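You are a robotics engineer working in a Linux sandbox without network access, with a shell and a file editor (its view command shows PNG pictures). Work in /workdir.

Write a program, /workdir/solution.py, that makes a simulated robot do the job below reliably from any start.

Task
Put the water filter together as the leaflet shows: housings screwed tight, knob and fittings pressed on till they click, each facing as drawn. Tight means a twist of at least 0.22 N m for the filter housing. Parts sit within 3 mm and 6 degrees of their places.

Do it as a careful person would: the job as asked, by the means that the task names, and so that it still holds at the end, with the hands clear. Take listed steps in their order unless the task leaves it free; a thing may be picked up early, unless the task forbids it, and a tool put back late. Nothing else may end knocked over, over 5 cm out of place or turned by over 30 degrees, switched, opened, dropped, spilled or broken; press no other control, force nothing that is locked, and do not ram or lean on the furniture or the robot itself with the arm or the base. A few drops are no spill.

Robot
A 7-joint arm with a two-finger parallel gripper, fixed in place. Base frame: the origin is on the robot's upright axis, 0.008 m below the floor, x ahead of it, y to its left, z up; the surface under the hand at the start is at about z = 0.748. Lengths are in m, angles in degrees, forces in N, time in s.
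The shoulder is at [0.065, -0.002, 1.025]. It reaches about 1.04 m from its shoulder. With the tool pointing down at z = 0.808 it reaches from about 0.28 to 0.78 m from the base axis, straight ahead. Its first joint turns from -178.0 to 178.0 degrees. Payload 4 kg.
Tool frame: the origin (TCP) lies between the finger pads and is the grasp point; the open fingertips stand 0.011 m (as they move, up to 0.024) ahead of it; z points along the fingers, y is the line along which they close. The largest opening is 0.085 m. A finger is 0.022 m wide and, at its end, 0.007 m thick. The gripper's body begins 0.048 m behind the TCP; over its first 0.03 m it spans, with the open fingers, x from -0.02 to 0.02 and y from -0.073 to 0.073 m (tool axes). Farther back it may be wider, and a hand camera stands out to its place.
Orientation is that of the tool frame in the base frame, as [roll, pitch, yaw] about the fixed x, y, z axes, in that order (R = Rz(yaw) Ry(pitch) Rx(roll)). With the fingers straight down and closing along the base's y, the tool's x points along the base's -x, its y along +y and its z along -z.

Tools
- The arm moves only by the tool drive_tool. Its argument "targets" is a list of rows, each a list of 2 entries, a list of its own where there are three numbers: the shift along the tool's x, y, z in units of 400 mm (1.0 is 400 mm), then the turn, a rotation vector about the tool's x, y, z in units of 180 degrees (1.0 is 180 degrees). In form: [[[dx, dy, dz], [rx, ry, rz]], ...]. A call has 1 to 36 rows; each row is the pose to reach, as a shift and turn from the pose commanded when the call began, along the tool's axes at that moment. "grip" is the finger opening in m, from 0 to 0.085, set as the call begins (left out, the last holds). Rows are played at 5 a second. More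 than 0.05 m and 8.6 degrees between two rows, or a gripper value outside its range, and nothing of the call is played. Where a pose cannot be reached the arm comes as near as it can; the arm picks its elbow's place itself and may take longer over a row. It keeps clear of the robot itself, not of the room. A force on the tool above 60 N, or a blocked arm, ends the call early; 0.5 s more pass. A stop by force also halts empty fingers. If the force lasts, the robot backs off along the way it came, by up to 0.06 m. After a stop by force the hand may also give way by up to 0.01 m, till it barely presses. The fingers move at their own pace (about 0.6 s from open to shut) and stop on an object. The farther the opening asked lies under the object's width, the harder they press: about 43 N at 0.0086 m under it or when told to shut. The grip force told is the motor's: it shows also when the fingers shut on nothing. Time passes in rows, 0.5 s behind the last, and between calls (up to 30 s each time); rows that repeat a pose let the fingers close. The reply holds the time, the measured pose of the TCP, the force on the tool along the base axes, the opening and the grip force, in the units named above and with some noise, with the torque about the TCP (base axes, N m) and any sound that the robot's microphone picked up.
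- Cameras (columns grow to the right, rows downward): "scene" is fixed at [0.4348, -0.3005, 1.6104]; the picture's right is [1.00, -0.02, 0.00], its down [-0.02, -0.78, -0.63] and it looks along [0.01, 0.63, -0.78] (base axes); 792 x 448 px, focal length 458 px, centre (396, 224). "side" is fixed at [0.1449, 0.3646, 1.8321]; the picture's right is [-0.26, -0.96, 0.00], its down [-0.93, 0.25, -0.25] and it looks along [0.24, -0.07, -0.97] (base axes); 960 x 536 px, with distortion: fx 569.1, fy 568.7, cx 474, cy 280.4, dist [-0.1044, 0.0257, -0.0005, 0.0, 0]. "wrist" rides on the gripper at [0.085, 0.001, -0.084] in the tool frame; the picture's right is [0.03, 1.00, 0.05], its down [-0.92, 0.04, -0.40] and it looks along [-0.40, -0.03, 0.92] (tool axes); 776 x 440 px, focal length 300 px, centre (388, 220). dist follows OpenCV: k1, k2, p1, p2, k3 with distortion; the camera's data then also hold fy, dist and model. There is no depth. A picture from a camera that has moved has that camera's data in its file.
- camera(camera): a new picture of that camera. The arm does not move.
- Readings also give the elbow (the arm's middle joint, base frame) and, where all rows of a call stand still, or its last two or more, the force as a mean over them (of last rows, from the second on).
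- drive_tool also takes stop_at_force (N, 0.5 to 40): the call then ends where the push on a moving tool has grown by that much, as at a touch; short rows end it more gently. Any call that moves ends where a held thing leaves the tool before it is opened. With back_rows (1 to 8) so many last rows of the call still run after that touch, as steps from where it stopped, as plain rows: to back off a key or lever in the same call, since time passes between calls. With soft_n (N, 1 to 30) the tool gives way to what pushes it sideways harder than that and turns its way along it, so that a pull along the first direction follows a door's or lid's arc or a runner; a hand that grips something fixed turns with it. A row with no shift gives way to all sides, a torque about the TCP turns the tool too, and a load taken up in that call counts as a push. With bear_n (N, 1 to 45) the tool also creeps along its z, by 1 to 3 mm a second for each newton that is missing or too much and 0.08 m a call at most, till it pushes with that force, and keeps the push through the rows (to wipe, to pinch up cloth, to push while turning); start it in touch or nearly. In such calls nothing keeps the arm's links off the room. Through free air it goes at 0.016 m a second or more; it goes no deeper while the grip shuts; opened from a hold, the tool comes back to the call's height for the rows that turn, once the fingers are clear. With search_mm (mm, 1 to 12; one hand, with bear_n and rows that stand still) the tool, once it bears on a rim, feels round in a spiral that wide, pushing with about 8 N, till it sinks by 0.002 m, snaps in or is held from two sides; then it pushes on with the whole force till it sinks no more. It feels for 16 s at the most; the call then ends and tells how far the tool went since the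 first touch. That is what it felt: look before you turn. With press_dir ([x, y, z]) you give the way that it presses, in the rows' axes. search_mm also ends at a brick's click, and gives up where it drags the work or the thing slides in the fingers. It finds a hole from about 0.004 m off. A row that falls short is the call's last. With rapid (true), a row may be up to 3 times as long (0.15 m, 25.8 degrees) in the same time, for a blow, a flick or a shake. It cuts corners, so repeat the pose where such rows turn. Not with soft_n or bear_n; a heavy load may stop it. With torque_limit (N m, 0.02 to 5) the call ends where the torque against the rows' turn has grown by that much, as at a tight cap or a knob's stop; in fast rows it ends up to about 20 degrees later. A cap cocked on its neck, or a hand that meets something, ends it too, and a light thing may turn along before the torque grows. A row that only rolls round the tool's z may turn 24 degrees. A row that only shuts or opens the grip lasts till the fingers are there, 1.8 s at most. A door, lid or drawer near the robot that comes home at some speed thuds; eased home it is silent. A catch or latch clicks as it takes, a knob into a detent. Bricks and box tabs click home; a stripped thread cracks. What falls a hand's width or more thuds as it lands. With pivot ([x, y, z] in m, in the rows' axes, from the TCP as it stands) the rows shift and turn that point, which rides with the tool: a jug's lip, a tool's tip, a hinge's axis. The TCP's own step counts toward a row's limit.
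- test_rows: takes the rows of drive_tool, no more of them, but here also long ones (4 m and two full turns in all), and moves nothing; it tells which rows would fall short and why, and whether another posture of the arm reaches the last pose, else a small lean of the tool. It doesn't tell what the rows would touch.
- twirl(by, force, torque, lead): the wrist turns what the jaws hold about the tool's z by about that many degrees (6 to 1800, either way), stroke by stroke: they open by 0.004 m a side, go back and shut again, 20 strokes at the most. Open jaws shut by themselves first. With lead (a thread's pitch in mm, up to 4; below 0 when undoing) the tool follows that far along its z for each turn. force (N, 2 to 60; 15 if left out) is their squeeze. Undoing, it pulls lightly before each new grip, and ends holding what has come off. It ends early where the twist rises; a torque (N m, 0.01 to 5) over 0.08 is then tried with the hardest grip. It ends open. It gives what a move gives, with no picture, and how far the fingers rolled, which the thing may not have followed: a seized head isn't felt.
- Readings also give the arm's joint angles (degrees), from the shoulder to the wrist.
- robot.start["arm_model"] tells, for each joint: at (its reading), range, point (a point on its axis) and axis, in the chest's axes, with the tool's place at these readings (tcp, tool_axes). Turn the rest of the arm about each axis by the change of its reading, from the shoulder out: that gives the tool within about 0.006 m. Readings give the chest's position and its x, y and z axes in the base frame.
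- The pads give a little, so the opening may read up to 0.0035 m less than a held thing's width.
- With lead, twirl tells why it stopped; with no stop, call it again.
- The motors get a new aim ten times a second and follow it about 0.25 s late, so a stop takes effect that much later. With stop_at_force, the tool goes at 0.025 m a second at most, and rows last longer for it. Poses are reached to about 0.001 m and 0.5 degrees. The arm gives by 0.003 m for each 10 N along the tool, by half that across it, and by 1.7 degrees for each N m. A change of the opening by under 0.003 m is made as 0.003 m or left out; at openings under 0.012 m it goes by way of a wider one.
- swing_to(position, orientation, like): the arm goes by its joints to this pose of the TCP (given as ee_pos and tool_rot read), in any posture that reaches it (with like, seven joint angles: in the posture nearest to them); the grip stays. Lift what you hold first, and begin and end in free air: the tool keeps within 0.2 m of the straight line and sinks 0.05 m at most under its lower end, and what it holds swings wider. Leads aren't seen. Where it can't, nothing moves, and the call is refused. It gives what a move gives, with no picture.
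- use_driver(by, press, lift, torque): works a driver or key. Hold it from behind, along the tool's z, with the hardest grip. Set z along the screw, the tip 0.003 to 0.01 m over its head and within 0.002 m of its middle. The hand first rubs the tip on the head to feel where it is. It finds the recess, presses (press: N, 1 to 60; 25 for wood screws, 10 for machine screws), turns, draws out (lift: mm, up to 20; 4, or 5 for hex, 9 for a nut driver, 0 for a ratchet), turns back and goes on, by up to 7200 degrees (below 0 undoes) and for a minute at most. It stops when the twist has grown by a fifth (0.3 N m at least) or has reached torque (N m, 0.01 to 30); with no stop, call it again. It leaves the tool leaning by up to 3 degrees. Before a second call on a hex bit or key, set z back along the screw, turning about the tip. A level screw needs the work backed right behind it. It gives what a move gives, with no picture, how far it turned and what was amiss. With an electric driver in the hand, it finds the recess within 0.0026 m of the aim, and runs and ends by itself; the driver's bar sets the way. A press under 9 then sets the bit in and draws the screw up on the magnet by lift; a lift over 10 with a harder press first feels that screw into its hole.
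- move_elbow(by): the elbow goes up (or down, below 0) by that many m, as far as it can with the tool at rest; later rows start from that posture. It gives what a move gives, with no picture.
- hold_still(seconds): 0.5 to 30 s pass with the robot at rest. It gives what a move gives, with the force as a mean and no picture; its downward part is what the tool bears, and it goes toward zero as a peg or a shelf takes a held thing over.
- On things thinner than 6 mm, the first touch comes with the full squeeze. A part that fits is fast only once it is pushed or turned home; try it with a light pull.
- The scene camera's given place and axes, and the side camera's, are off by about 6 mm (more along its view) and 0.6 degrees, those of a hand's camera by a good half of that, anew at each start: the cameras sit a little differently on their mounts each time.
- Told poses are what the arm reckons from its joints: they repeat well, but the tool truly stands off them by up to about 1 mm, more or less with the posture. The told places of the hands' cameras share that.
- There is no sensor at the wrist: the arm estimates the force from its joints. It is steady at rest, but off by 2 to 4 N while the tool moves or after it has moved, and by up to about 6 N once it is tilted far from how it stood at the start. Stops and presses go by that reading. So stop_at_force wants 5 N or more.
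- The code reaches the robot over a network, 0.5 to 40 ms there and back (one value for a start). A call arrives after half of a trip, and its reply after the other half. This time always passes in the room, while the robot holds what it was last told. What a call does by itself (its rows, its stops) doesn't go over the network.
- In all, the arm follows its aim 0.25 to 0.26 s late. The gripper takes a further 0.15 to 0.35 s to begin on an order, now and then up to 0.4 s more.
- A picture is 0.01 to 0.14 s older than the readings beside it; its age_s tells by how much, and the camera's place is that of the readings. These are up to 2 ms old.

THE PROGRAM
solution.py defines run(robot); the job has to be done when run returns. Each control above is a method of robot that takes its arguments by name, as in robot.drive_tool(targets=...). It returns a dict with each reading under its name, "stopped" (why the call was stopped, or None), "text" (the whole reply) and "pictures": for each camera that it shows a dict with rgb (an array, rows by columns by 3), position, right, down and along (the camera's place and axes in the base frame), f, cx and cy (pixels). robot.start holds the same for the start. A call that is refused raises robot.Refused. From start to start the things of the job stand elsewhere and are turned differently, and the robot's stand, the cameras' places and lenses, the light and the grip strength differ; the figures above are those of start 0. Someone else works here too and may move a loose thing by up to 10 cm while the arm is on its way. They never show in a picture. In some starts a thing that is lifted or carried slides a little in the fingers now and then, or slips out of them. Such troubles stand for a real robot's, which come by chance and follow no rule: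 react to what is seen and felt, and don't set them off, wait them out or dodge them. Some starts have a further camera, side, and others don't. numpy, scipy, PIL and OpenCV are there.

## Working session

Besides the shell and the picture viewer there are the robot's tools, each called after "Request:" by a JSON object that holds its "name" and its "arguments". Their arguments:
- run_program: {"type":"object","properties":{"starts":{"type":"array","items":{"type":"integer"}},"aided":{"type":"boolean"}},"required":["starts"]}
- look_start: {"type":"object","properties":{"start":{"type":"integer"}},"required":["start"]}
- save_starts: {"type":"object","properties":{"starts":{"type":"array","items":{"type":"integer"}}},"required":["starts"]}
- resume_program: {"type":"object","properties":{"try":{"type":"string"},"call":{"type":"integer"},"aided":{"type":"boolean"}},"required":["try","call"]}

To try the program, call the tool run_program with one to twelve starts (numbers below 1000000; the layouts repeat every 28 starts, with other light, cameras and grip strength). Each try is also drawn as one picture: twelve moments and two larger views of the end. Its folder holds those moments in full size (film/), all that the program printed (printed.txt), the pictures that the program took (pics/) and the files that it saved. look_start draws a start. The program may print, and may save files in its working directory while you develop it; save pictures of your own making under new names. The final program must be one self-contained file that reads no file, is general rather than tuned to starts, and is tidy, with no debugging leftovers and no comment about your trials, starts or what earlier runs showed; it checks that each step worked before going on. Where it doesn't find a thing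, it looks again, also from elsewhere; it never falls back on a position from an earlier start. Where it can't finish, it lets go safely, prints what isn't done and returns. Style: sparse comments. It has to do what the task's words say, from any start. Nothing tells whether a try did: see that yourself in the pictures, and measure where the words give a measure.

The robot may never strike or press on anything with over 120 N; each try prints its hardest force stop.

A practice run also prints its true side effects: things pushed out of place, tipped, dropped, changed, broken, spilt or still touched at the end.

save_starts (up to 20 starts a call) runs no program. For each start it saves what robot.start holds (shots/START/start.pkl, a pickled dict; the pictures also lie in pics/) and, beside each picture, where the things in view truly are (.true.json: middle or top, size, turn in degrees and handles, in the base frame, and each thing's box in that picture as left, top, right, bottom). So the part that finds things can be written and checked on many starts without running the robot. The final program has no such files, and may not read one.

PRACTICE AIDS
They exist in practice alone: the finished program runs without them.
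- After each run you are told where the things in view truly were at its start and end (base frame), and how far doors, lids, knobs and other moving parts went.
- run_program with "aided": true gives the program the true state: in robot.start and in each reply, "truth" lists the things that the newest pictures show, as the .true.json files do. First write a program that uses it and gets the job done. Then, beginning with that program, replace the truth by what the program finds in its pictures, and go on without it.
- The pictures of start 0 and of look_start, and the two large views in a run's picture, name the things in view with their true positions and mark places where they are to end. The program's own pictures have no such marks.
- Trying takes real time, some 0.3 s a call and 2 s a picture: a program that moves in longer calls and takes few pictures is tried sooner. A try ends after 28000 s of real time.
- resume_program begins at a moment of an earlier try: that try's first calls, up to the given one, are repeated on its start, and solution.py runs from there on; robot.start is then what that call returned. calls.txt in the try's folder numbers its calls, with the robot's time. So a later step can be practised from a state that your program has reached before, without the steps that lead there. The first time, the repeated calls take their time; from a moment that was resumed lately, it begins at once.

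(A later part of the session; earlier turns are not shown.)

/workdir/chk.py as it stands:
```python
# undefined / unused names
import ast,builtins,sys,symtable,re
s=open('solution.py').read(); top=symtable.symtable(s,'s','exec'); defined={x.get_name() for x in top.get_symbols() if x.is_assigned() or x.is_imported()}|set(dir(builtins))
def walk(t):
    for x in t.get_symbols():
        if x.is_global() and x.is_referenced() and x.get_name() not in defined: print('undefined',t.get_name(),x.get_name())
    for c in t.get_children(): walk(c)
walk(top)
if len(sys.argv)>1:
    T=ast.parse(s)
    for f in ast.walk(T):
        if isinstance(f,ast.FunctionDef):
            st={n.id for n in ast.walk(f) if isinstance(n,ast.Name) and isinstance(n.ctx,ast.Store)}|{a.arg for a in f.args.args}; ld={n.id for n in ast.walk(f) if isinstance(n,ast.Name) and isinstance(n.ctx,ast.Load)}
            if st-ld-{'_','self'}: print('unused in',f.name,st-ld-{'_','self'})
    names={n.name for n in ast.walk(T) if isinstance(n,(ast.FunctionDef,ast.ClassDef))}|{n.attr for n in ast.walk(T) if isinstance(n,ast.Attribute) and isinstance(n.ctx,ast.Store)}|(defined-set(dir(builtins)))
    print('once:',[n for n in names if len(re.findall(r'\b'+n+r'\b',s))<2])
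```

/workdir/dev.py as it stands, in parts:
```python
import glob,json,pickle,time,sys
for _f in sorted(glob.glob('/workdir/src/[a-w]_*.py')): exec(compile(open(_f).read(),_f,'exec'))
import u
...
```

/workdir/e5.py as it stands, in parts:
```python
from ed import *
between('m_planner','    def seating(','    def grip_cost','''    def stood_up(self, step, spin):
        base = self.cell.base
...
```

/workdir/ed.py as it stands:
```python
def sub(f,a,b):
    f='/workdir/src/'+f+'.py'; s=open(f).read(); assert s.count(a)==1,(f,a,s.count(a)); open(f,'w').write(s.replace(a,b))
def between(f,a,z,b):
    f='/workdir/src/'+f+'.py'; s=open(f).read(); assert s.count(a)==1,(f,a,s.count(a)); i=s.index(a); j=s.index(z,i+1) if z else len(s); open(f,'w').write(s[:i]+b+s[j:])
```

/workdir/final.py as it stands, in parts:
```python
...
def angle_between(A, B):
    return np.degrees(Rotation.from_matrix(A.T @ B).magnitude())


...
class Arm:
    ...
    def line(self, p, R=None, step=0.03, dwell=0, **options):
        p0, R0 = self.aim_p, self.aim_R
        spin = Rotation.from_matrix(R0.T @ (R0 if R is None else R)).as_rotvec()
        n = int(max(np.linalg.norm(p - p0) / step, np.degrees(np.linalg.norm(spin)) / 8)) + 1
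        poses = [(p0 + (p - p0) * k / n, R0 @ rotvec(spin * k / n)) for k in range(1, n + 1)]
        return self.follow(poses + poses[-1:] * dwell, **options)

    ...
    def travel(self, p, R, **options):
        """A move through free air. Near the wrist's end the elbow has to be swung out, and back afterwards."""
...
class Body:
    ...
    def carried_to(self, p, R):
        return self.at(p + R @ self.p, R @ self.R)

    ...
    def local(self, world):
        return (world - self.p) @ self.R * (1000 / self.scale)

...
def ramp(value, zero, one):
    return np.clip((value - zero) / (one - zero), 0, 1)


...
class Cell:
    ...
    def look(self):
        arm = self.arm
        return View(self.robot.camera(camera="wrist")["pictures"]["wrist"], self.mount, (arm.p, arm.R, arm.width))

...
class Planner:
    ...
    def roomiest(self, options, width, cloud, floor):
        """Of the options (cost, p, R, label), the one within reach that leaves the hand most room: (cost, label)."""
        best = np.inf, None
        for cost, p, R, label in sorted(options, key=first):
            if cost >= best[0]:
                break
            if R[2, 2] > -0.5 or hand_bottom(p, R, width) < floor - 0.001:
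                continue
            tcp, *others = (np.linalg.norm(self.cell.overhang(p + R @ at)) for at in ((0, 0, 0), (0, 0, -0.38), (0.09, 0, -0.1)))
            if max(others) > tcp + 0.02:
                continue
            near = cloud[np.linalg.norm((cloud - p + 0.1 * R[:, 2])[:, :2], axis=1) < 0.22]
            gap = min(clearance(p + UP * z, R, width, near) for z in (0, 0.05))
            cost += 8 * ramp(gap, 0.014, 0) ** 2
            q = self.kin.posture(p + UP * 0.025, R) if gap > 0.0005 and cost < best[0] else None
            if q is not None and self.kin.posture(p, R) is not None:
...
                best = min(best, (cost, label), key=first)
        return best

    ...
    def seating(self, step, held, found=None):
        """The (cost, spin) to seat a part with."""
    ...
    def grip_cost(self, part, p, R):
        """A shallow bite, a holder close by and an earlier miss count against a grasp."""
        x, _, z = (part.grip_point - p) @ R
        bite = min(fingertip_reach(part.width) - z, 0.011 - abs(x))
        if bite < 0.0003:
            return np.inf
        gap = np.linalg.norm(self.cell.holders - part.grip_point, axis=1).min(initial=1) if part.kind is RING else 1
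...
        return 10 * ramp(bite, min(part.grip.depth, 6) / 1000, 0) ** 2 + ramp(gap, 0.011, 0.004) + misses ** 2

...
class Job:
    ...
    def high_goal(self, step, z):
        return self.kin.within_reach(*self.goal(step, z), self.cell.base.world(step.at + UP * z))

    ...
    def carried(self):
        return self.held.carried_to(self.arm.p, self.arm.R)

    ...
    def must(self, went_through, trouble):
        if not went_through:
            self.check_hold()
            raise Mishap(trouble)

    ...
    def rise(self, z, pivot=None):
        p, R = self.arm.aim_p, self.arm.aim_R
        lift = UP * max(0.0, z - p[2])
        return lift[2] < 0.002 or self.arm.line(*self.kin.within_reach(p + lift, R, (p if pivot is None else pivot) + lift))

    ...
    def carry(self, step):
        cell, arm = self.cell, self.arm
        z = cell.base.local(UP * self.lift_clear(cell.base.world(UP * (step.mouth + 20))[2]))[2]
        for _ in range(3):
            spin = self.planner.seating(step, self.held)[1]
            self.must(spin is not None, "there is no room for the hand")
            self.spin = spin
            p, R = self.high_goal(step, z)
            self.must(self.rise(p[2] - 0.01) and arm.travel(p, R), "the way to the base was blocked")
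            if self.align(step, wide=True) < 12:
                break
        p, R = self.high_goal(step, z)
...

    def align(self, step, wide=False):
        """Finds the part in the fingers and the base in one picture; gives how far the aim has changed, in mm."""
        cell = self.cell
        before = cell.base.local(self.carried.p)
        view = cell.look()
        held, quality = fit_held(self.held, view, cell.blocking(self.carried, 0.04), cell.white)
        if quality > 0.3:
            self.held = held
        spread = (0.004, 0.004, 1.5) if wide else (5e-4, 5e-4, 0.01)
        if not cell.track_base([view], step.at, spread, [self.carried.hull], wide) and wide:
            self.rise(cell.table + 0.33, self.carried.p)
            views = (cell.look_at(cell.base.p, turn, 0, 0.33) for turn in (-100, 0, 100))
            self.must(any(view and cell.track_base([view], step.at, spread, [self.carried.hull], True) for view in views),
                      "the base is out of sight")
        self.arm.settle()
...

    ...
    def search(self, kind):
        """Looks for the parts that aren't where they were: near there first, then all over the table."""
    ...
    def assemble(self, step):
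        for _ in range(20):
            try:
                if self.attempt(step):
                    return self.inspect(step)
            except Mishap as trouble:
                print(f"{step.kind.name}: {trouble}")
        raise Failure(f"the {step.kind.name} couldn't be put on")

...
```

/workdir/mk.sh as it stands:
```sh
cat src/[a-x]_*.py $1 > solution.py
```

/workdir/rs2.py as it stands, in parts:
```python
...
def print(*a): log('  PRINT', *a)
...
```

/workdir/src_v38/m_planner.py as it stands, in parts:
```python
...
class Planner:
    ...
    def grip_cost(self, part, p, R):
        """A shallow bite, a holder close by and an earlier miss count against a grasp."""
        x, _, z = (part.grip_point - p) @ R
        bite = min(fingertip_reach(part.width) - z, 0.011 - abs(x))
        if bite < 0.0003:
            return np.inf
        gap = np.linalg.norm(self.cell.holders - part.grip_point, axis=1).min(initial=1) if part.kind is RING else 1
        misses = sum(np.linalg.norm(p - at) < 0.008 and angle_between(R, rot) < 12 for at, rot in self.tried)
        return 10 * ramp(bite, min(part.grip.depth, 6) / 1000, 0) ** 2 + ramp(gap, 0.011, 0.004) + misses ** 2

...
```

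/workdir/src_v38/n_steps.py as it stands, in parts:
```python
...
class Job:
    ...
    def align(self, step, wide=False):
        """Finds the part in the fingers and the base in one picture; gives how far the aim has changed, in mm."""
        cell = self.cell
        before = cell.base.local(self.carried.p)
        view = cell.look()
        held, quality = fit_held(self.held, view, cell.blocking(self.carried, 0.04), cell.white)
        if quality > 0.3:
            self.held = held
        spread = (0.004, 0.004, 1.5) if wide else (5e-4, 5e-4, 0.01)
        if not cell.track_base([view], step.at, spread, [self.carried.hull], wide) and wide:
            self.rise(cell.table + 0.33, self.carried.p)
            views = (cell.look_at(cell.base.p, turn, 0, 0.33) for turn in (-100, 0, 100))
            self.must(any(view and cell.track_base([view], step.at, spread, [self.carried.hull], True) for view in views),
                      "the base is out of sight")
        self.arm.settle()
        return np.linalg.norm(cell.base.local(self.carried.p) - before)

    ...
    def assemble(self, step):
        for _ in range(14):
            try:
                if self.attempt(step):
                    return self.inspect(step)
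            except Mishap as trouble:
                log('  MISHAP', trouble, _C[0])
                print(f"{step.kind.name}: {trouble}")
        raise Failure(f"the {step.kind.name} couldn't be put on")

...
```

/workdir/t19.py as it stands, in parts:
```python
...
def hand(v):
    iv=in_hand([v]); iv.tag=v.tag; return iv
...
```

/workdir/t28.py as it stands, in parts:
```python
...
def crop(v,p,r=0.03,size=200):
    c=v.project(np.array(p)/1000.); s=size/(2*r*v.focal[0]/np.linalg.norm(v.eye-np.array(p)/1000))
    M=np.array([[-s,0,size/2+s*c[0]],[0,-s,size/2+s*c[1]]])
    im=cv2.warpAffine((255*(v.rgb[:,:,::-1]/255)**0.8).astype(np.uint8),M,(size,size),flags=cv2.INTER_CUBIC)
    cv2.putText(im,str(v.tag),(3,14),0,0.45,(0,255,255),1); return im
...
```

```bash
cd /workdir && cp -r src src_v38 && cat > e6.py <<'EOF'
from ed import *
sub('n_steps','''        for _ in range(3):
            spin = self.planner.seating(step, self.held)[1]
            self.must(spin is not None, "there is no room for the hand")
            self.spin = spin
            p, R = self.high_goal(step, z)
            self.must(self.rise(p[2] - 0.01) and arm.travel(p, R), "the way to the base was blocked")
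            if self.align(step, wide=True) < 12:
                break
        self.must(arm.line(*self.high_goal(step, z)), "the way to the base was blocked")
''','''        for _ in range(3):
            spin = self.planner.seating(step, self.held)[1]
            self.must(spin is not None, "there is no room for the hand")
            self.spin = spin
            p, R = self.high_goal(step, z)
            self.must(self.rise(p[2] - 0.01) and arm.travel(p, R), "the way to the base was blocked")
            if self.align(step, wide=True) < 12:
                break
        p, R = self.high_goal(step, z)
        move = arm.line if angle_between(arm.R, R) < 30 else arm.travel
        self.must(move(p, R), "the way to the base was blocked")
''')
sub('n_steps','''        before = cell.base.local(self.carried.p)
        view = cell.look()
''','''        before = cell.base.local(self.carried.p)
        view = cell.look()
''')
sub('n_steps','''        return np.linalg.norm(cell.base.local(self.carried.p) - before)''','''        return np.linalg.norm(cell.base.local(self.held.carried_to(*view.hand[:2]).p) - before)''')
sub('m_planner','''cost += 0.3 * ramp(abs(q[6]), 60, 160) + 0.7 * bool(q[2]) + ramp(q[3], 30, 8)''','''cost += 0.3 * ramp(abs(q[6]), 60, 160) + 0.7 * bool(q[2]) + ramp(q[3], 30, 8) + 1.5 * ramp(abs(q[4]), 60, 100)''')
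sub('m_planner','''misses = sum(np.linalg.norm(p - at) < 0.008 and angle_between(R, rot) < 12 for at, rot in self.tried)''','''misses = sum(ramp(np.linalg.norm(p - at), 0.014, 0.007) * ramp(angle_between(R, rot), 45, 10) for at, rot in self.tried)''')
sub('n_steps','for _ in range(14):','for _ in range(20):')
EOF
python e6.py
cat > clean.py <<'EOF'
# builds the final file: src without the debugging statements
import ast,glob,re
s=''.join(open(f).read() for f in sorted(glob.glob('src/[a-w]_*.py')))
DBG={'log','say','tru','keep'}
def dbg(n):
    if isinstance(n,ast.Expr) and isinstance(n.value,ast.Call) and isinstance(n.value.func,ast.Name) and n.value.func.id in DBG: return True
    return isinstance(n,ast.If) and not n.orelse and all(map(dbg,n.body))
drop=set()
for n in ast.walk(ast.parse(s)):
    if isinstance(n,ast.stmt) and dbg(n): drop|=set(range(n.lineno,n.end_lineno+1))
s='\n'.join(l for i,l in enumerate(s.split('\n'),1) if i not in drop)
s=re.sub(r'        fit = (fit_ring\(held.*)\n        return fit\n',r'        return \1\n',s)
assert not re.search(r'\b(log|say|tru|keep|show|rel|calls)\(',s.replace('np.log(','')), re.findall(r'.*\b(?:log|say|tru|keep|show|rel|calls)\(.*',s.replace('np.log(',''))
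assert '.tag' not in s and '_C[' not in s
ast.parse(s)
open('solution.py','w').write(s); open('final.py','w').write(s)
print(len(s.split('\n')),'lines; longest',max(map(len,s.split('\n'))))
EOF
python clean.py && python chk.py 1; grep -n "#" solution.py | cut -c1-170; awk 'length>130' solution.py | wc -l
```

```text
1852 lines; longest 159
unused in contains {'margin'}
once: []
464:# The base's axes: x runs from IN to OUT, y from the ports to the sockets, z up from its underside.
568:    depth: float = 0.0              # from that point to the fingertips
569:    axis: tuple = (0, 0, 1)         # along which the part touches the pads
570:    hands: tuple = ((0, 0),)        # the hand's (yaw, roll) on it, the best first
571:    slope: float = -5.5             # what a lean of the hand adds to the depth, times its sine
572:    room: float = 10.0              # how much wider the fingers open
581:    swatch: list                    # points that show its colour
584:    rest: float = 0.0               # height of its foot over the board
585:    rolls: tuple = (0,)             # how it can be turned about its axis when on its side
587:    pinches: tuple = ()             # (height, width) where it can be taken just to move it
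588:    fallen_shape: tuple = ()        # what shows only when it lies
589:    collar: float = 0.0             # radius of the holder without which it doesn't stand
1058:        self.phantoms = []  # parts that weren't there on a closer look
1059:        self.fitted = []    # in the base's frame
1060:        self.holders = np.zeros((0, 3))     # points on the boards' rails and pegs
1238:    mouth: float            # where it meets what takes it
1239:    release: float          # how far down the hand brings it
1242:    lean: float = 0.0       # the hand's best lean
1243:    leeway: float = 14.0    # and how readily it is given up
1244:    touch: float = 5.0      # N that count as a stop on the way in
1273:    found: Part = None      # the part as it is listed
1274:    part: Part = None       # the same, spun and with the grip to use
1275:    hand: tuple = ()        # yaw, lean, roll
1276:    target: object = None   # the spin to seat it with, or the part as it is to be laid aside
1284:        self.tried = []     # grasps that came to nothing
1414:TIGHT = 0.42    # N m, with room for the error of the reading
1424:        self.held = None        # in the tool's frame
1510:            p = p - UP * 0.001      # a ring this low is only caught with the fingertips on the floor
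1708:            self.arm.line(self.arm.aim_p - self.arm.aim_R[:, 2] * 0.06, step=0.015)     # out from under its neck
11
```

```bash
cd /workdir && sh mk.sh && python chk.py && cat rep.py | head -60
```

```text
undefined __init__ START
undefined restore FIRST
undefined restore PEG_POINTS
# rep.py RUN : one compact line for each start and step
import sys,glob,re
for d in sorted(glob.glob(f'runs/{sys.argv[1]}*'),key=lambda d:int(d.split('start')[1])):
    L=open(d+'/log.txt').read().split('\n'); steps=[]; head=[]
    for l in L:
        if re.match(r'[a-z ]+ [\d.]+ call \d+',l): steps.append([l])
        elif steps: steps[-1].append(l)
        else: head.append(l)
    print('##',d[5:],head[0][:48] if head else '',open(d+'/printed.txt').read().strip().replace('\n',' | ')[-260:])
    out=[]
    for s in steps:
        g=lambda k:[l.strip() for l in s if l.strip().startswith(k)]
        w=s[0].split(); o=(w[0][:3] if 'cartr' in s[0] else w[-4][:3])+'@'+w[-1]
        n=len(g('down')); o+=' d%d'%n if n>1 else ''
        if g('ring push'): o+=' push%d'%(len(g('ring push'))//2)
        if g('push'): o+=' F'+','.join(l.split(' F ')[1].split()[2].split('.')[0]+('c' if 'snap' in l else '') for l in g('push'))
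        t=[l.split() for l in s if re.match(r' +\d+ T ',l)]
        if t: o+=' %s°'%t[-1][0]+(' '+g('twist')[-1][6:] if g('twist') else '')
        o+=''.join(' s'+'/'.join(l.split()[2:]) for l in g('slide'))+''.join(' sq'+l.split()[1] for l in g('square'))+''.join(' '+l for l in g('tube') if float(l.split()[1])<.65)+''.join(' '+l for l in g('HEARD'))
        q=[float(l.split()[-1]) for l in g('look')]
        if q and min(q)<.62: o+=' look%.2f'%min(q)
        for c in g('check'):
            v=[float(x) for x in re.split('[,/]',c.split()[2])]; q=float(c.split()[-1])
            if q<.5 or max(map(abs,v[:3]))>2.2 or max(map(abs,v[3:]))>2.5: o+=' ['+c[6:]+']'
        if g('truth') and g('check'):
            t=g('truth')[-1]; tilt=int(t.split('tilt')[1].split()[0])
            if tilt>1 or w[-4] in('housing','elbow','gauge','core'): o+=' {'+('y'+t.split('yaw')[1].split()[0]+' ' if w[-4] in('elbow','gauge') else '')+('t%d '%tilt if tilt else '')+'z'+t.split('[')[-1].split()[0]+'}'
        o+=''.join(' !'+l[7:] for l in g('MISHAP'))+' DOUBT'*len(g('DOUBT'))+' refused'*len(g('refused'))
        if ' ' in o: out.append(o)
    print('; '.join(out))
```

Request:
{"name": "run_program", "arguments": {"starts": [21,23,24,25,26,27]}}

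```text
start 21: the program ran to its end; ended at 1402 s after 1043 calls; force stops 0; side effects: none; picture: runs/039_start21/film.png
truly, at the start (base frame, m): filter base middle [0.297, 0.476, 0.76], turned -21.0 degrees; sealing ring middle [0.039, 0.833, 0.762], turned 51.0 degrees; core tube middle [-0.016, 0.716, 0.81], turned 168.0 degrees; white sediment cartridge middle [0.023, 0.597, 0.804], turned -109.0 degrees; sealing ring middle [0.115, 0.786, 0.762], turned 62.0 degrees; core tube middle [0.044, 0.684, 0.81], turned -73.0 degrees; black carbon cartridge middle [-0.06, 0.642, 0.804], turned -168.0 degrees; sealing ring middle [0.188, 0.748, 0.762], turned 77.0 degrees; core tube middle [0.125, 0.662, 0.81], turned -36.0 degrees; orange ceramic cartridge middle [0.094, 0.579, 0.804], turned -114.0 degrees; valve core middle [0.576, 0.356, 0.772], turned -66.0 degrees; filter housing middle [0.458, 0.281, 0.811], turned -93.0 degrees; filter housing middle [0.537, 0.23, 0.811], turned 169.0 degrees; filter housing middle [0.612, 0.224, 0.811], turned 95.0 degrees; hose elbow middle [0.579, 0.459, 0.777], turned -33.0 degrees; pressure gauge middle [0.509, 0.375, 0.786], turned -67.0 degrees
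truly, at the end (base frame, m): filter base middle [0.297, 0.475, 0.76], turned -20.0 degrees; sealing ring middle [0.385, 0.472, 0.768], turned -6.0 degrees; core tube middle [0.385, 0.472, 0.823], turned 36.0 degrees; white sediment cartridge middle [0.23, 0.53, 0.817], turned 61.0 degrees; sealing ring middle [0.307, 0.501, 0.768], turned -167.0 degrees; core tube middle [0.307, 0.502, 0.823], turned 177.0 degrees; black carbon cartridge middle [0.307, 0.502, 0.817], turned 85.0 degrees; sealing ring middle [0.229, 0.53, 0.768], turned -65.0 degrees; core tube middle [0.229, 0.53, 0.823], turned 143.0 degrees; orange ceramic cartridge middle [0.385, 0.473, 0.817], turned 166.0 degrees; valve core middle [0.321, 0.421, 0.787], turned -178.0 degrees; filter housing middle [0.229, 0.53, 0.829], turned -122.0 degrees; filter housing middle [0.307, 0.501, 0.829], turned -41.0 degrees; filter housing middle [0.385, 0.473, 0.829], turned -135.0 degrees; hose elbow middle [0.166, 0.479, 0.79], turned -21.0 degrees; pressure gauge middle [0.244, 0.45, 0.801], turned -20.0 degrees
core tube: it doesn't go on
core tube: it doesn't go on
core tube: it doesn't go on
core tube: it doesn't go on
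core tube: it doesn't go on
The water filter is put together.

start 23: the program ran to its end; ended at 1068 s after 617 calls; force stops 0; side effects: none; picture: runs/039_start23/film.png
truly, at the start (base frame, m): filter base middle [0.381, 0.394, 0.772], turned -69.0 degrees; sealing ring middle [0.297, 0.781, 0.774], turned -148.0 degrees; core tube middle [0.182, 0.706, 0.821], turned 172.0 degrees; white sediment cartridge middle [0.146, 0.608, 0.815], turned -122.0 degrees; sealing ring middle [0.331, 0.713, 0.774], turned -169.0 degrees; core tube middle [0.267, 0.652, 0.821], turned -46.0 degrees; black carbon cartridge middle [0.133, 0.657, 0.815], turned -80.0 degrees; sealing ring middle [0.379, 0.64, 0.774], turned -129.0 degrees; core tube middle [0.275, 0.6, 0.821], turned 0.0 degrees; orange ceramic cartridge middle [0.222, 0.551, 0.815], turned -13.0 degrees; valve core middle [0.678, 0.16, 0.786], turned 46.0 degrees; filter housing middle [0.529, 0.119, 0.822], turned -60.0 degrees; filter housing middle [0.582, 0.068, 0.822], turned 172.0 degrees; filter housing middle [0.663, 0.044, 0.822], turned 158.0 degrees; hose elbow middle [0.68, 0.273, 0.789], turned -44.0 degrees; pressure gauge middle [0.621, 0.189, 0.797], turned -155.0 degrees
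truly, at the end (base frame, m): filter base middle [0.38, 0.397, 0.772], turned -70.0 degrees; sealing ring middle [0.434, 0.329, 0.78], turned -114.0 degrees; core tube middle [0.435, 0.33, 0.834], turned -59.0 degrees; white sediment cartridge middle [0.379, 0.482, 0.828], turned -41.0 degrees; sealing ring middle [0.406, 0.406, 0.78], turned -120.0 degrees; core tube middle [0.407, 0.406, 0.834], turned 95.0 degrees; black carbon cartridge middle [0.407, 0.406, 0.828], turned 51.0 degrees; sealing ring middle [0.378, 0.483, 0.78], turned -23.0 degrees; core tube middle [0.378, 0.482, 0.834], turned 99.0 degrees; orange ceramic cartridge middle [0.435, 0.33, 0.828], turned 128.0 degrees; valve core middle [0.357, 0.345, 0.799], turned 138.0 degrees; filter housing middle [0.378, 0.482, 0.84], turned -170.0 degrees; filter housing middle [0.406, 0.406, 0.84], turned 7.0 degrees; filter housing middle [0.435, 0.33, 0.84], turned -9.0 degrees; hose elbow middle [0.3, 0.496, 0.802], turned -70.0 degrees; pressure gauge middle [0.328, 0.421, 0.812], turned -70.0 degrees
hose elbow: it slipped from the fingers
The water filter is put together.

start 24: the program ran to its end; ended at 1085 s after 667 calls; force stops 0; side effects: none; picture: runs/039_start24/film.png
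truly, at the start (base frame, m): filter base middle [0.431, 0.414, 0.762], turned -62.0 degrees; sealing ring middle [0.234, 0.777, 0.764], turned -159.0 degrees; core tube middle [0.164, 0.675, 0.813], turned -95.0 degrees; white sediment cartridge middle [0.176, 0.558, 0.807], turned 176.0 degrees; sealing ring middle [0.29, 0.716, 0.764], turned 42.0 degrees; core tube middle [0.196, 0.62, 0.813], turned -46.0 degrees; black carbon cartridge middle [0.226, 0.522, 0.807], turned -72.0 degrees; sealing ring middle [0.356, 0.653, 0.764], turned 45.0 degrees; core tube middle [0.288, 0.572, 0.813], turned -164.0 degrees; orange ceramic cartridge middle [0.083, 0.622, 0.807], turned -89.0 degrees; valve core middle [0.682, 0.16, 0.774], turned -62.0 degrees; filter housing middle [0.542, 0.185, 0.814], turned -95.0 degrees; filter housing middle [0.595, 0.132, 0.814], turned -104.0 degrees; filter housing middle [0.63, 0.027, 0.814], turned -16.0 degrees; hose elbow middle [0.719, 0.296, 0.779], turned -60.0 degrees; pressure gauge middle [0.643, 0.253, 0.79], turned -60.0 degrees
truly, at the end (base frame, m): filter base middle [0.432, 0.415, 0.762], turned -61.0 degrees; sealing ring middle [0.497, 0.353, 0.77], turned -148.0 degrees; core tube middle [0.498, 0.353, 0.826], turned 42.0 degrees; white sediment cartridge middle [0.416, 0.505, 0.821], turned -124.0 degrees; sealing ring middle [0.416, 0.503, 0.77], turned 70.0 degrees; core tube middle [0.416, 0.504, 0.826], turned 112.0 degrees; black carbon cartridge middle [0.457, 0.429, 0.821], turned 68.0 degrees; sealing ring middle [0.457, 0.428, 0.77], turned 106.0 degrees; core tube middle [0.457, 0.428, 0.826], turned -5.0 degrees; orange ceramic cartridge middle [0.497, 0.354, 0.821], turned 50.0 degrees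; valve core middle [0.414, 0.357, 0.79], turned 44.0 degrees; filter housing middle [0.457, 0.429, 0.833], turned 44.0 degrees; filter housing middle [0.416, 0.503, 0.833], turned 83.0 degrees; filter housing middle [0.498, 0.354, 0.833], turned 111.0 degrees; hose elbow middle [0.334, 0.506, 0.793], turned -63.0 degrees; pressure gauge middle [0.374, 0.432, 0.804], turned -61.0 degrees
The water filter is put together.

start 25: the program ran to its end; ended at 1235 s after 724 calls; force stops 0; side effects: none; picture: runs/039_start25/film.png
truly, at the start (base frame, m): filter base middle [0.331, 0.469, 0.761], turned -51.0 degrees; sealing ring middle [0.116, 0.831, 0.764], turned -106.0 degrees; core tube middle [0.025, 0.737, 0.814], turned 124.0 degrees; white sediment cartridge middle [0.052, 0.609, 0.808], turned 165.0 degrees; sealing ring middle [0.184, 0.764, 0.764], turned 29.0 degrees; core tube middle [0.111, 0.693, 0.814], turned 179.0 degrees; black carbon cartridge middle [0.075, 0.557, 0.808], turned -139.0 degrees; sealing ring middle [0.247, 0.703, 0.764], turned 72.0 degrees; core tube middle [0.15, 0.611, 0.814], turned 75.0 degrees; orange ceramic cartridge middle [-0.02, 0.655, 0.808], turned -80.0 degrees; valve core middle [0.626, 0.263, 0.774], turned 54.0 degrees; filter housing middle [0.468, 0.267, 0.815], turned -170.0 degrees; filter housing middle [0.547, 0.218, 0.815], turned 16.0 degrees; filter housing middle [0.605, 0.149, 0.815], turned 102.0 degrees; hose elbow middle [0.615, 0.406, 0.779], turned -41.0 degrees; pressure gauge middle [0.555, 0.34, 0.79], turned -41.0 degrees
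truly, at the end (base frame, m): filter base middle [0.33, 0.469, 0.761], turned -51.0 degrees; sealing ring middle [0.409, 0.42, 0.77], turned -47.0 degrees; core tube middle [0.353, 0.488, 0.827], turned -148.0 degrees; white sediment cartridge middle [0.298, 0.556, 0.822], turned -101.0 degrees; sealing ring middle [0.353, 0.488, 0.77], turned -111.0 degrees; core tube middle [0.408, 0.42, 0.827], turned 118.0 degrees; black carbon cartridge middle [0.353, 0.487, 0.822], turned 14.0 degrees; sealing ring middle [0.298, 0.555, 0.77], turned 126.0 degrees; core tube middle [0.298, 0.555, 0.827], turned -136.0 degrees; orange ceramic cartridge middle [0.408, 0.42, 0.822], turned 53.0 degrees; valve core middle [0.324, 0.408, 0.79], turned 162.0 degrees; filter housing middle [0.298, 0.555, 0.834], turned 168.0 degrees; filter housing middle [0.353, 0.488, 0.834], turned -16.0 degrees; filter housing middle [0.408, 0.421, 0.834], turned 72.0 degrees; hose elbow middle [0.214, 0.542, 0.793], turned -52.0 degrees; pressure gauge middle [0.269, 0.475, 0.804], turned -50.0 degrees
sealing ring: it slipped from the fingers
core tube: it slipped from the fingers
The water filter is put together.

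start 26: the program ran to its end; ended at 1032 s after 603 calls; force stops 0; side effects: none; picture: runs/039_start26/film.png
truly, at the start (base frame, m): filter base middle [0.42, 0.396, 0.754], turned -55.0 degrees; sealing ring middle [0.291, 0.772, 0.757], turned -152.0 degrees; core tube middle [0.182, 0.709, 0.805], turned -4.0 degrees; white sediment cartridge middle [0.193, 0.595, 0.8], turned 91.0 degrees; sealing ring middle [0.337, 0.705, 0.757], turned -144.0 degrees; core tube middle [0.232, 0.62, 0.805], turned 56.0 degrees; black carbon cartridge middle [0.206, 0.507, 0.8], turned -60.0 degrees; sealing ring middle [0.395, 0.632, 0.757], turned -176.0 degrees; core tube middle [0.288, 0.585, 0.805], turned 100.0 degrees; orange ceramic cartridge middle [0.129, 0.661, 0.8], turned 107.0 degrees; valve core middle [0.686, 0.133, 0.769], turned 36.0 degrees; filter housing middle [0.533, 0.145, 0.807], turned 126.0 degrees; filter housing middle [0.605, 0.063, 0.807], turned -159.0 degrees; filter housing middle [0.653, -0.017, 0.807], turned -84.0 degrees; hose elbow middle [0.708, 0.248, 0.772], turned -54.0 degrees; pressure gauge middle [0.643, 0.178, 0.781], turned 59.0 degrees
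truly, at the end (base frame, m): filter base middle [0.42, 0.398, 0.754], turned -56.0 degrees; sealing ring middle [0.492, 0.344, 0.763], turned -62.0 degrees; core tube middle [0.492, 0.344, 0.819], turned 141.0 degrees; white sediment cartridge middle [0.397, 0.483, 0.813], turned -115.0 degrees; sealing ring middle [0.396, 0.483, 0.763], turned -96.0 degrees; core tube middle [0.397, 0.484, 0.819], turned -150.0 degrees; black carbon cartridge middle [0.445, 0.414, 0.813], turned 94.0 degrees; sealing ring middle [0.444, 0.413, 0.763], turned -147.0 degrees; core tube middle [0.445, 0.414, 0.819], turned -96.0 degrees; orange ceramic cartridge middle [0.491, 0.344, 0.813], turned -109.0 degrees; valve core middle [0.41, 0.34, 0.782], turned 130.0 degrees; filter housing middle [0.444, 0.414, 0.825], turned -31.0 degrees; filter housing middle [0.397, 0.484, 0.825], turned 104.0 degrees; filter housing middle [0.492, 0.344, 0.825], turned 98.0 degrees; hose elbow middle [0.314, 0.478, 0.785], turned -56.0 degrees; pressure gauge middle [0.362, 0.409, 0.796], turned -56.0 degrees
The water filter is put together.

start 27: the program ran to its end; ended at 1013 s after 593 calls; force stops 0; side effects: none; picture: runs/039_start27/film.png
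truly, at the start (base frame, m): filter base middle [0.284, 0.46, 0.753], turned -29.0 degrees; sealing ring middle [0.045, 0.804, 0.756], turned -118.0 degrees; core tube middle [-0.036, 0.698, 0.804], turned -87.0 degrees; white sediment cartridge middle [0.041, 0.572, 0.798], turned -44.0 degrees; sealing ring middle [0.121, 0.766, 0.756], turned 47.0 degrees; core tube middle [0.078, 0.668, 0.804], turned -51.0 degrees; black carbon cartridge middle [0.111, 0.546, 0.798], turned 127.0 degrees; sealing ring middle [0.193, 0.731, 0.756], turned -119.0 degrees; core tube middle [0.123, 0.626, 0.804], turned -11.0 degrees; orange ceramic cartridge middle [-0.028, 0.616, 0.798], turned -121.0 degrees; valve core middle [0.585, 0.342, 0.768], turned 46.0 degrees; filter housing middle [0.428, 0.313, 0.805], turned -40.0 degrees; filter housing middle [0.508, 0.25, 0.805], turned -59.0 degrees; filter housing middle [0.545, 0.188, 0.805], turned 62.0 degrees; hose elbow middle [0.587, 0.46, 0.771], turned -44.0 degrees; pressure gauge middle [0.526, 0.399, 0.782], turned -44.0 degrees
truly, at the end (base frame, m): filter base middle [0.285, 0.462, 0.753], turned -30.0 degrees; sealing ring middle [0.226, 0.528, 0.761], turned -94.0 degrees; core tube middle [0.372, 0.445, 0.817], turned 33.0 degrees; white sediment cartridge middle [0.226, 0.53, 0.812], turned 46.0 degrees; sealing ring middle [0.3, 0.487, 0.761], turned -165.0 degrees; core tube middle [0.227, 0.529, 0.817], turned 60.0 degrees; black carbon cartridge middle [0.299, 0.487, 0.812], turned -63.0 degrees; sealing ring middle [0.372, 0.445, 0.761], turned 40.0 degrees; core tube middle [0.299, 0.487, 0.817], turned 170.0 degrees; orange ceramic cartridge middle [0.372, 0.446, 0.812], turned 138.0 degrees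; valve core middle [0.3, 0.405, 0.781], turned -174.0 degrees; filter housing middle [0.299, 0.487, 0.824], turned -155.0 degrees; filter housing middle [0.372, 0.445, 0.824], turned 5.0 degrees; filter housing middle [0.226, 0.529, 0.824], turned -13.0 degrees; hose elbow middle [0.155, 0.488, 0.784], turned -30.0 degrees; pressure gauge middle [0.227, 0.447, 0.795], turned -30.0 degrees
The water filter is put together.
```

```bash
cd /workdir && python rep.py 039 | cut -c1-900
```

```text
## 039_start21 base [0.2964 0.4752 0.7377] -20.73 1.0106 0.92 [ core tube: it doesn't go on | core tube: it doesn't go on | core tube: it doesn't go on | core tube: it doesn't go on | core tube: it doesn't go on | The water filter is put together.
rin@38 push2; rin@89 push1; tub@151 d162 !it doesn't go on 232 !it doesn't go on 309 !it doesn't go on 381 !it doesn't go on 451 !it doesn't go on 526; tub@551 d3; whi@600 d5 s0.86/0.52; ora@657 d6 s0.93/0.31; hou@690 912° 0.58; hou@744 913° 0.56; hou@799 907° 0.73; kno@876 d6 F29,33c; gau@936 F25c; spo@968 F20c; elb@997 d7 F22c sq0.5
## 039_start23 base [0.3794 0.3937 0.75  ] -69.4 0.9888 0.91 [- hose elbow: it slipped from the fingers | The water filter is put together.
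whi@172 s0.75/0.52 [53 -0.2,0.2,2.7/-0.2,-0.5,-0.0 0.7]; hou@239 1018° 0.57 [68 -0.4,0.1,2.5/0.5,-0.1,0.0 0.73]; hou@299 1012° 0.84; hou@358 1024° 0.60; kno@437 d2 F25c; gau@469 d2 F21c; spo@500 F30c; elb@530 d6 F26c sq1.1 look0.60 !it slipped from the fingers 542
## 039_start24 base [0.4296 0.4138 0.7389] -61.18 1.0364 0.87 [ The water filter is put together.
rin@60 push1; rin@97 push1; whi@198 d6 s0.93/0.19; bla@232 s0.73/0.36; ora@258 s0.89/0.39; hou@281 1063° 0.67; hou@361 1071° 0.54; hou@429 1072° 0.78; cor@503 d5; kno@535 d4 F38; gau@574 F24c; spo@605 F24c [109 -0.3,0.1,-1.3/0.3,0.2,-2.7 0.76]; elb@634 F25c sq-0.3
## 039_start25 base [0.3295 0.4683 0.7383] -50.78 1.0565 0.89 [ sealing ring: it slipped from the fingers | core tube: it slipped from the fingers | The water filter is put together.
rin@37 push1; rin@72 push1 HEARD heard: thud 84 !it slipped from the fingers 86; tub@182 HEARD heard: thud 193 !it slipped from the fingers 195; tub@226 look0.59; whi@286 d5 s0.89/0.5; bla@315 d2; ora@339 d2; hou@363 889° 0.53; hou@418 890° 0.54; hou@477 889° 0.47; kno@558 d5 F29,36c look0.53; gau@616 F27c; spo@648 F25c; elb@677 d7 F22c sq-1.4
## 039_start26 base [0.4189 0.396  0.7317] -55.08 1.0269 0.9 [  The water filter is put together.
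tub@127 d2; whi@175 d2 s0.93/0.5; ora@222 d4; hou@250 1011° 0.94; hou@311 1010° 0.77; hou@371 996° 0.66 [79 0.0,-1.2,2.3/0.6,-0.3,-0.0 0.73]; kno@470 d4 F31c; gau@509 d2 F27c; spo@542 F20c; elb@570 F25c sq-0.1
## 039_start27 base [0.2828 0.459  0.7317] -29.23 1.0197 0.89 [ The water filter is put together.
whi@175 s0.94/0.51; ora@220 d4 s0.93/0.5; hou@249 991° 0.70; hou@307 988° 0.45; hou@367 984° 0.72 [80 0.6,-0.7,2.3/0.7,-0.1,0.0 0.79]; kno@453 d2 F29c; spo@486 F25c; gau@515 F24c; elb@545 d6 F29c sq-0.4
```

```bash
cd /workdir && cat sec.sh; awk '/call 151$/,/call 551$/' runs/039_start21/log.txt | cut -c1-130 | awk '/down/{n++; if(n>3 && n<159) next} {print}' | head -50; awk '/call 151$/,/call 551$/' runs/039_start21/log.txt | tail -22 | cut -c1-130
```

```text
awk -v k="call $2\$" '/^[a-z].* call /{p=($0~k)} p' runs/$1/log.txt | sed 's/ stopped in row.*touch/ t/; s/ e 0.0 0.0 0.0//' | cut -c1-130
core tube 242.2 call 151
   direct 0.3
   plan 0.3 (0, 0, 0) (0, 0, 100) 29 (124,662,753.0 y29 t0.1) 230
   look 39 0.2,-0.2,-0.1/0.1,0.0,-0.0 0.84
   look 40 0.1,0.2,-0.6/-0.1,0.2,0.0 0.83
   grip e 1.5 1.5 0.8 F -0.9 -0.4 2.7 w 14.1 40.6
     held 0.7,0.5,0.1/-0.2,0.7,0.0 0.53 -5.8,0.2,-8.3/-0.1,-3.4,-0.0 0.66
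   base 41 [-0.4  0.7] 0.0 0.95 [-36.  133.2]
     held 4.2,0.4,0.2/-0.3,1.7,-0.0 0.62 4.2,0.4,0.2/-0.3,1.7,-0.0 0.62
   base 42 [-0.6 -0.2] -0.0 0.79 [-34.8 130.7]
     held 3.5,0.4,0.1/-0.3,1.4,-0.0 0.7 3.5,0.4,0.1/-0.3,1.4,-0.0 0.7
   base 43 [ 0.1 -0.2] -0.0 0.85 [-34.5 130.1]
     held 1.0,-0.1,0.0/-0.0,0.6,-0.0 0.74 1.1,-0.1,0.0/-0.0,0.9,-0.0 0.74
   base 44 [0.2 0.2] 0.0 0.85 [-34.1 128.9]
   down [0. 0.] 35.3 e 0.0 0.0 0.0 F -3.8 -0.9 0.6 w 14.1 40.6 stopped in row 5: touch
   down [0.7 0. ] 35.3 e 0.0 0.0 0.0 F -4.3 -0.7 -1.2 w 14.1 40.5 stopped in row 3: touch
   down [0.4 0.6] 35.3 e 0.0 0.0 0.0 F -1.6 -2.2 -0.4 w 14.1 41.2 stopped in row 3: touch
  MISHAP it doesn't go on 232
     held -2.9,0.3,-0.0/-0.2,-1.0,-0.0 0.74 -6.1,-0.0,-4.3/0.0,-3.6,-0.0 0.8
   base 45 [-0.1  0. ] -0.0 0.98 [  1.9 147.5]
     held 2.4,-0.4,0.0/0.1,1.0,-0.0 0.77 4.8,-0.5,0.6/0.1,2.7,-0.0 0.81
   base 46 [ 0.1 -0.3] 0.0 0.83 [  1.  147.8]
     held 2.0,0.2,0.0/-0.1,1.3,-0.0 0.77 -0.8,0.2,-0.2/-0.1,0.2,-0.0 0.84
   base 47 [0.1 0.1] 0.0 0.88 [  1.3 147.2]
     held 0.4,-0.2,0.0/0.0,0.3,-0.0 0.8 -1.3,-0.1,-0.4/0.0,-0.7,-0.0 0.79
   base 48 [-0.  -0.2] 0.0 0.87 [  1.6 146.9]
     held 1.8,-0.5,-0.0/0.3,1.0,-0.0 0.82 0.0,-0.5,0.1/0.2,0.2,-0.0 0.82
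   base 49 [-0.   0.2] 0.0 0.82 [  1.3 146.2]
     held 0.1,0.3,-0.0/-0.0,0.3,0.0 0.84 -9.9,0.3,-4.4/-0.1,-6.3,-0.0 0.72
   base 50 [0.1 0. ] 0.0 0.86 [  1.4 145.8]
  MISHAP it doesn't go on 309
     held -2.5,-0.0,0.1/0.0,-0.7,-0.0 0.69 1.5,-0.1,0.1/0.0,1.3,-0.0 0.59
   base 51 [-0.3 -0. ] -0.0 0.94 [ -5.  133.3]
     held 4.1,0.0,-0.1/-0.1,1.6,0.0 0.77 0.7,0.1,-2.8/-0.2,-0.2,0.0 0.71
   base 52 [ 0.2 -0.2] 0.0 0.86 [ -4.7 132. ]
     held 0.1,0.1,-0.0/-0.1,0.1,0.0 0.82 0.1,0.1,-0.0/-0.1,0.2,0.0 0.81
   base 53 [-0.  -0.1] -0.0 0.88 [ -4.4 131.5]
     held 0.1,-0.0,-0.0/0.0,0.3,-0.0 0.8 -5.8,0.1,-0.1/-0.1,-3.7,0.0 0.68
   base 54 [0.1 0.3] 0.0 0.82 [ -4.5 130.8]
  MISHAP it doesn't go on 381
     held -2.3,0.3,0.1/-0.1,-0.6,0.0 0.73 -5.0,0.2,-0.5/-0.1,-2.7,0.0 0.78
   base 55 [0.2 0. ] -0.1 0.98 [-13.5 128.8]
     held 1.5,0.2,-0.1/-0.1,0.7,0.0 0.77 -2.5,0.2,-1.5/-0.2,-1.9,0.0 0.75
   base 56 [-0.2  0. ] 0.0 0.86 [-12.5 126.8]
     held 1.3,-0.4,-0.1/0.1,0.5,-0.0 0.76 1.3,-0.4,-0.1/0.1,0.5,-0.0 0.76
   base 57 [-0.2 -0.1] 0.0 0.87 [-12.  125.9]
  MISHAP it doesn't go on 451
     held -2.1,0.2,0.1/-0.0,-0.5,0.0 0.7 -2.1,0.2,0.1/-0.0,-0.5,0.0 0.7
   base 58 [ 0.4 -0. ] 0.0 0.96 [ -4.1 132.7]
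     held 2.8,0.3,-0.2/-0.1,1.2,0.0 0.78 -4.1,0.4,-1.3/-0.3,-3.1,0.0 0.78
   down [-1.4 -1.7] 32.2 e 0.0 0.0 0.0 F -1.3 -0.8 0.0 w 14.1 40.7 stopped in row 2: touch
   down [-0.5 -2.1] 32.2 e 0.0 0.0 0.0 F -0.9 1.7 0.3 w 14.1 40.3 stopped in row 3: touch
   down [ 0.5 -2.1] 32.0 e 0.0 0.0 0.0 F -3.9 0.9 -0.1 w 14.1 40.7 stopped in row 3: touch
   down [ 1.4 -1.7] 32.1 e 0.0 0.0 0.0 F -5.0 0.5 1.4 w 14.1 41.1 stopped in row 2: touch
   down [ 2. -1.] 31.8 e 0.0 0.0 0.0 F -2.4 -1.9 1.1 w 14.1 41.1 stopped in row 2: touch
  MISHAP it doesn't go on 526
     held -1.0,0.2,0.1/-0.1,-0.1,0.0 0.71 -3.4,0.0,0.4/0.0,-2.3,-0.0 0.72
   base 63 [-0.1 -0.1] 0.0 0.96 [-10.9 128.9]
     held 2.6,0.3,-0.2/-0.1,1.1,0.0 0.74 -4.2,0.4,-0.1/-0.2,-3.1,0.0 0.69
   base 64 [0.  0.2] 0.0 0.86 [ -9.4 125. ]
     held -0.2,-0.2,0.0/0.1,-0.0,-0.0 0.72 -4.6,-0.2,0.5/0.0,-2.8,-0.0 0.72
   base 65 [-0.1 -0.2] 0.0 0.87 [ -9.  124.3]
   down [0. 0.] 31.9 e 0.0 0.0 0.0 F -2.5 -1.0 0.4 w 14.1 41.1 stopped in row 5: touch
   down [0.7 0. ] 31.9 e 0.0 0.0 0.0 F -3.5 -3.0 1.2 w 14.1 40.5 stopped in row 2: touch
   down [0.4 0.6] 31.9 e 0.0 0.0 0.0 F -1.7 -2.8 0.4 w 14.1 40.8 stopped in row 2: touch
   down [-0.3  0.6] 32.1 e 0.0 0.0 0.0 F -2.2 -3.4 2.3 w 14.1 41.4 stopped in row 2: touch
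   down [-0.7  0. ] 31.7 e 0.0 0.0 0.0 F -0.6 -1.7 -0.6 w 14.1 40.7 stopped in row 3: touch
   down [-0.4 -0.6] 31.7 e 0.0 0.0 0.0 F -0.8 -0.9 -0.3 w 14.1 41.4 stopped in row 2: touch
   down [ 0.4 -0.6] 31.6 e 0.0 0.0 0.0 F -0.1 -0.2 -0.3 w 14.1 40.5 stopped in row 2: touch
   base 66 [-0.   0.1] 0.0 0.93 [-11.7 124.1]
   check 66 -0.1,-0.1,0.4/0.3,-0.1,-0.0 0.84
core tube 622.9 call 551
```

```bash
cd /workdir && ls runs/039_start21/pics | head -4; sh sec.sh 039_start21 551 | head -14; python - <<'EOF'
import glob
from PIL import Image
fs=sorted(glob.glob('runs/039_start21/pics/*wrist.png'))
print(len(fs),fs[:2])
ims=[Image.open(fs[i]).crop((308,170,468,440)).resize((320,540),Image.LANCZOS) for i in (41,44,65,70)]
o=Image.new('RGB',(1280,540))
for k,i in enumerate(ims): o.paste(i,(320*k,0))
o.save('v/z.png')
EOF
```

```text
000_scene.json
000_scene.png
000_side.json
000_side.png
core tube 622.9 call 551
   direct 0.29
   plan 0.29 (0, 0, 0) (0, 0, 100) 39 (44,684,753.2 y40 t0.0) 300
   look 67 -0.1,0.2,-0.1/-0.1,-0.1,-0.0 0.87
   look 68 0.3,-0.1,-0.3/0.0,0.1,-0.0 0.89
   grip e -0.2 -1.0 -1.6 F -2.2 -0.5 -0.3 w 14.1 40.6
     held -0.1,-0.5,0.0/0.1,0.1,-0.0 0.77 -0.2,-0.5,0.1/0.1,-0.1,-0.0 0.77
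   base 69 [ 0.4 -0.1] 0.0 0.93 [  20.8 -125.7]
     held 0.1,0.3,-0.0/-0.2,-0.1,0.0 0.81 -2.1,0.3,-3.9/-0.2,-2.4,-0.0 0.74
   base 70 [-0.  -0.1] -0.0 0.76 [  19.1 -123.4]
   down [0. 0.] 40.7 F -2.3 -0.4 0.4 w 14.1 40.6 t
     held -0.1,0.2,-0.0/-0.2,-0.1,0.0 0.85 -1.4,0.2,-0.1/-0.2,-1.5,-0.0 0.81
   base 71 [ 0. -0.] -0.0 0.8 [  19.1 -123.4]
   down [0.7 0. ] 41.0 F -2.1 -0.8 0.3 w 14.1 41.1 t
140 ['runs/039_start21/pics/000_wrist.png', 'runs/039_start21/pics/002_wrist.png']
```

View /workdir/v/z.png

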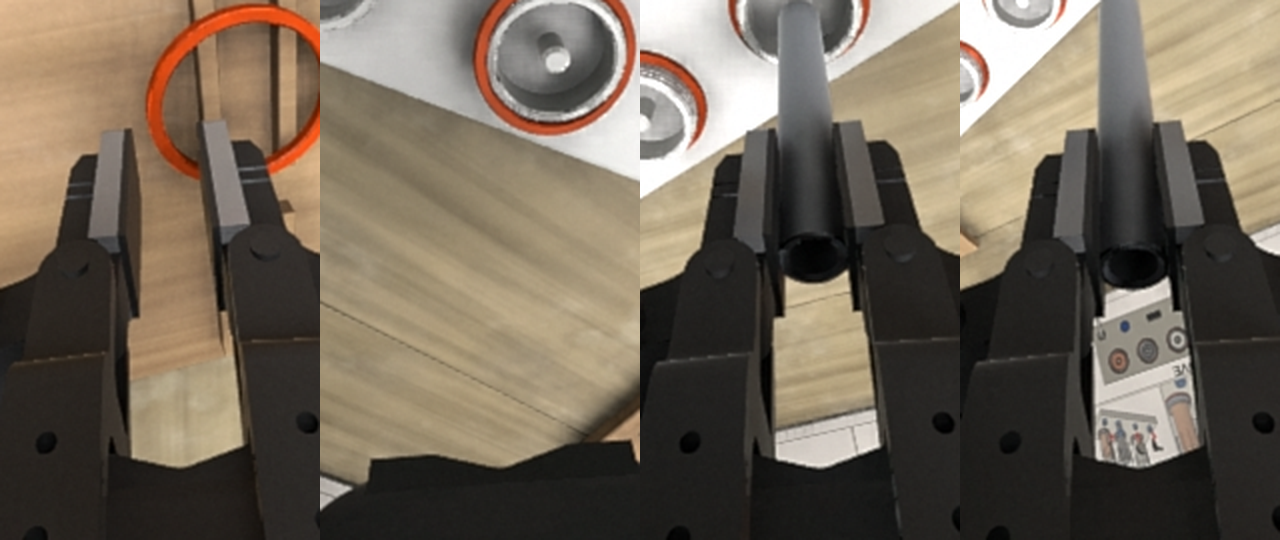

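```bash
cd /workdir && python - <<'EOF'
import glob,os
from PIL import Image
fs=sorted(glob.glob('runs/039_start21/pics/*wrist.png'),key=lambda f:int(os.path.basename(f).split('_')[0]))
ims=[Image.open(fs[i]).crop((348,120,428,340)).resize((240,660),Image.LANCZOS) for i in (41,44,65,69,70)]
o=Image.new('RGB',(1200,660))
for k,i in enumerate(ims): o.paste(i,(240*k,0))
o.save('v/z.png')
EOF
```

```text
(no output)
```

View /workdir/v/z.png

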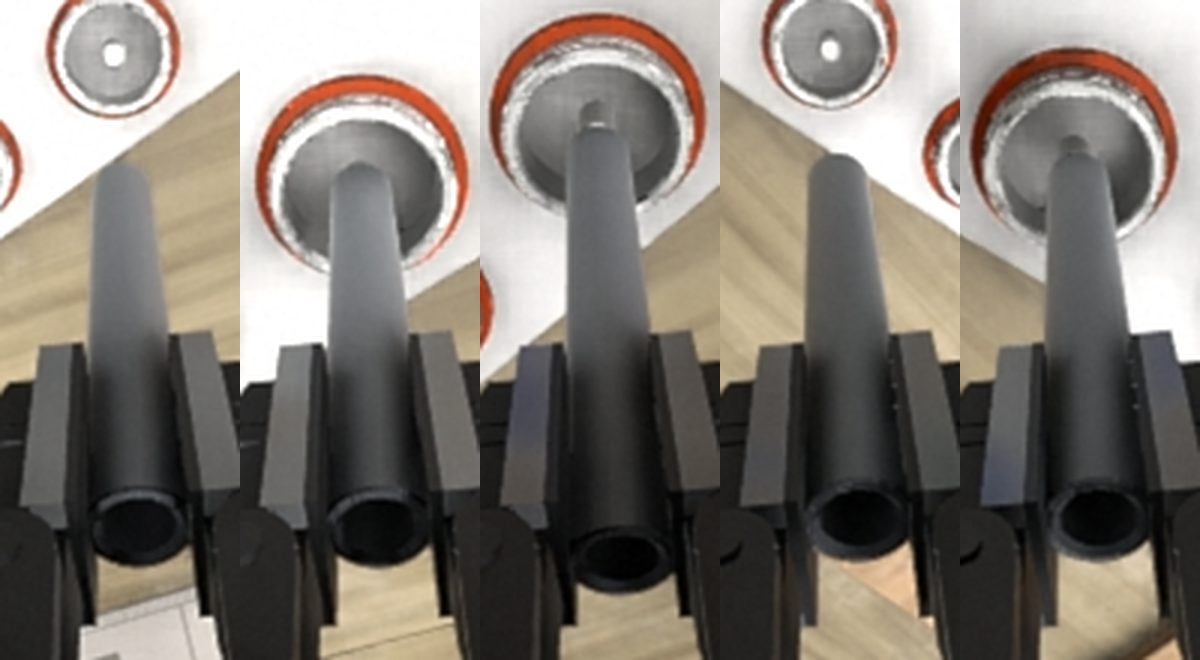

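```bash
cd /workdir && grep -E "check|base [0-9]" runs/039_start21/log.txt | tail -1; python - <<'EOF'
import glob,os
from PIL import Image
fs=sorted(glob.glob('runs/039_start21/pics/*wrist.png'),key=lambda f:int(os.path.basename(f).split('_')[0]))
print([os.path.basename(f)[:4] for f in fs[39:48]])
ims=[Image.open(fs[i]).crop((358,130,418,330)).resize((180,600),Image.LANCZOS) for i in (41,42,43,44,45,46)]
o=Image.new('RGB',(1080,600))
for k,i in enumerate(ims): o.paste(i,(180*k,0))
o.save('v/z.png')
EOF
sed -n 152,176p runs/039_start21/calls.txt | cut -c1-60 | grep camera
```

```text
   check 139 0.1,-0.0,-0.2/0.1,0.2,-1.0 0.81
['180_', '182_', '190_', '193_', '195_', '197_', '267_', '270_', '272_']
154 247.2 s camera
156 250.6 s camera
163 263.0 s camera
166 266.3 s camera
168 267.4 s camera
170 268.4 s camera
```

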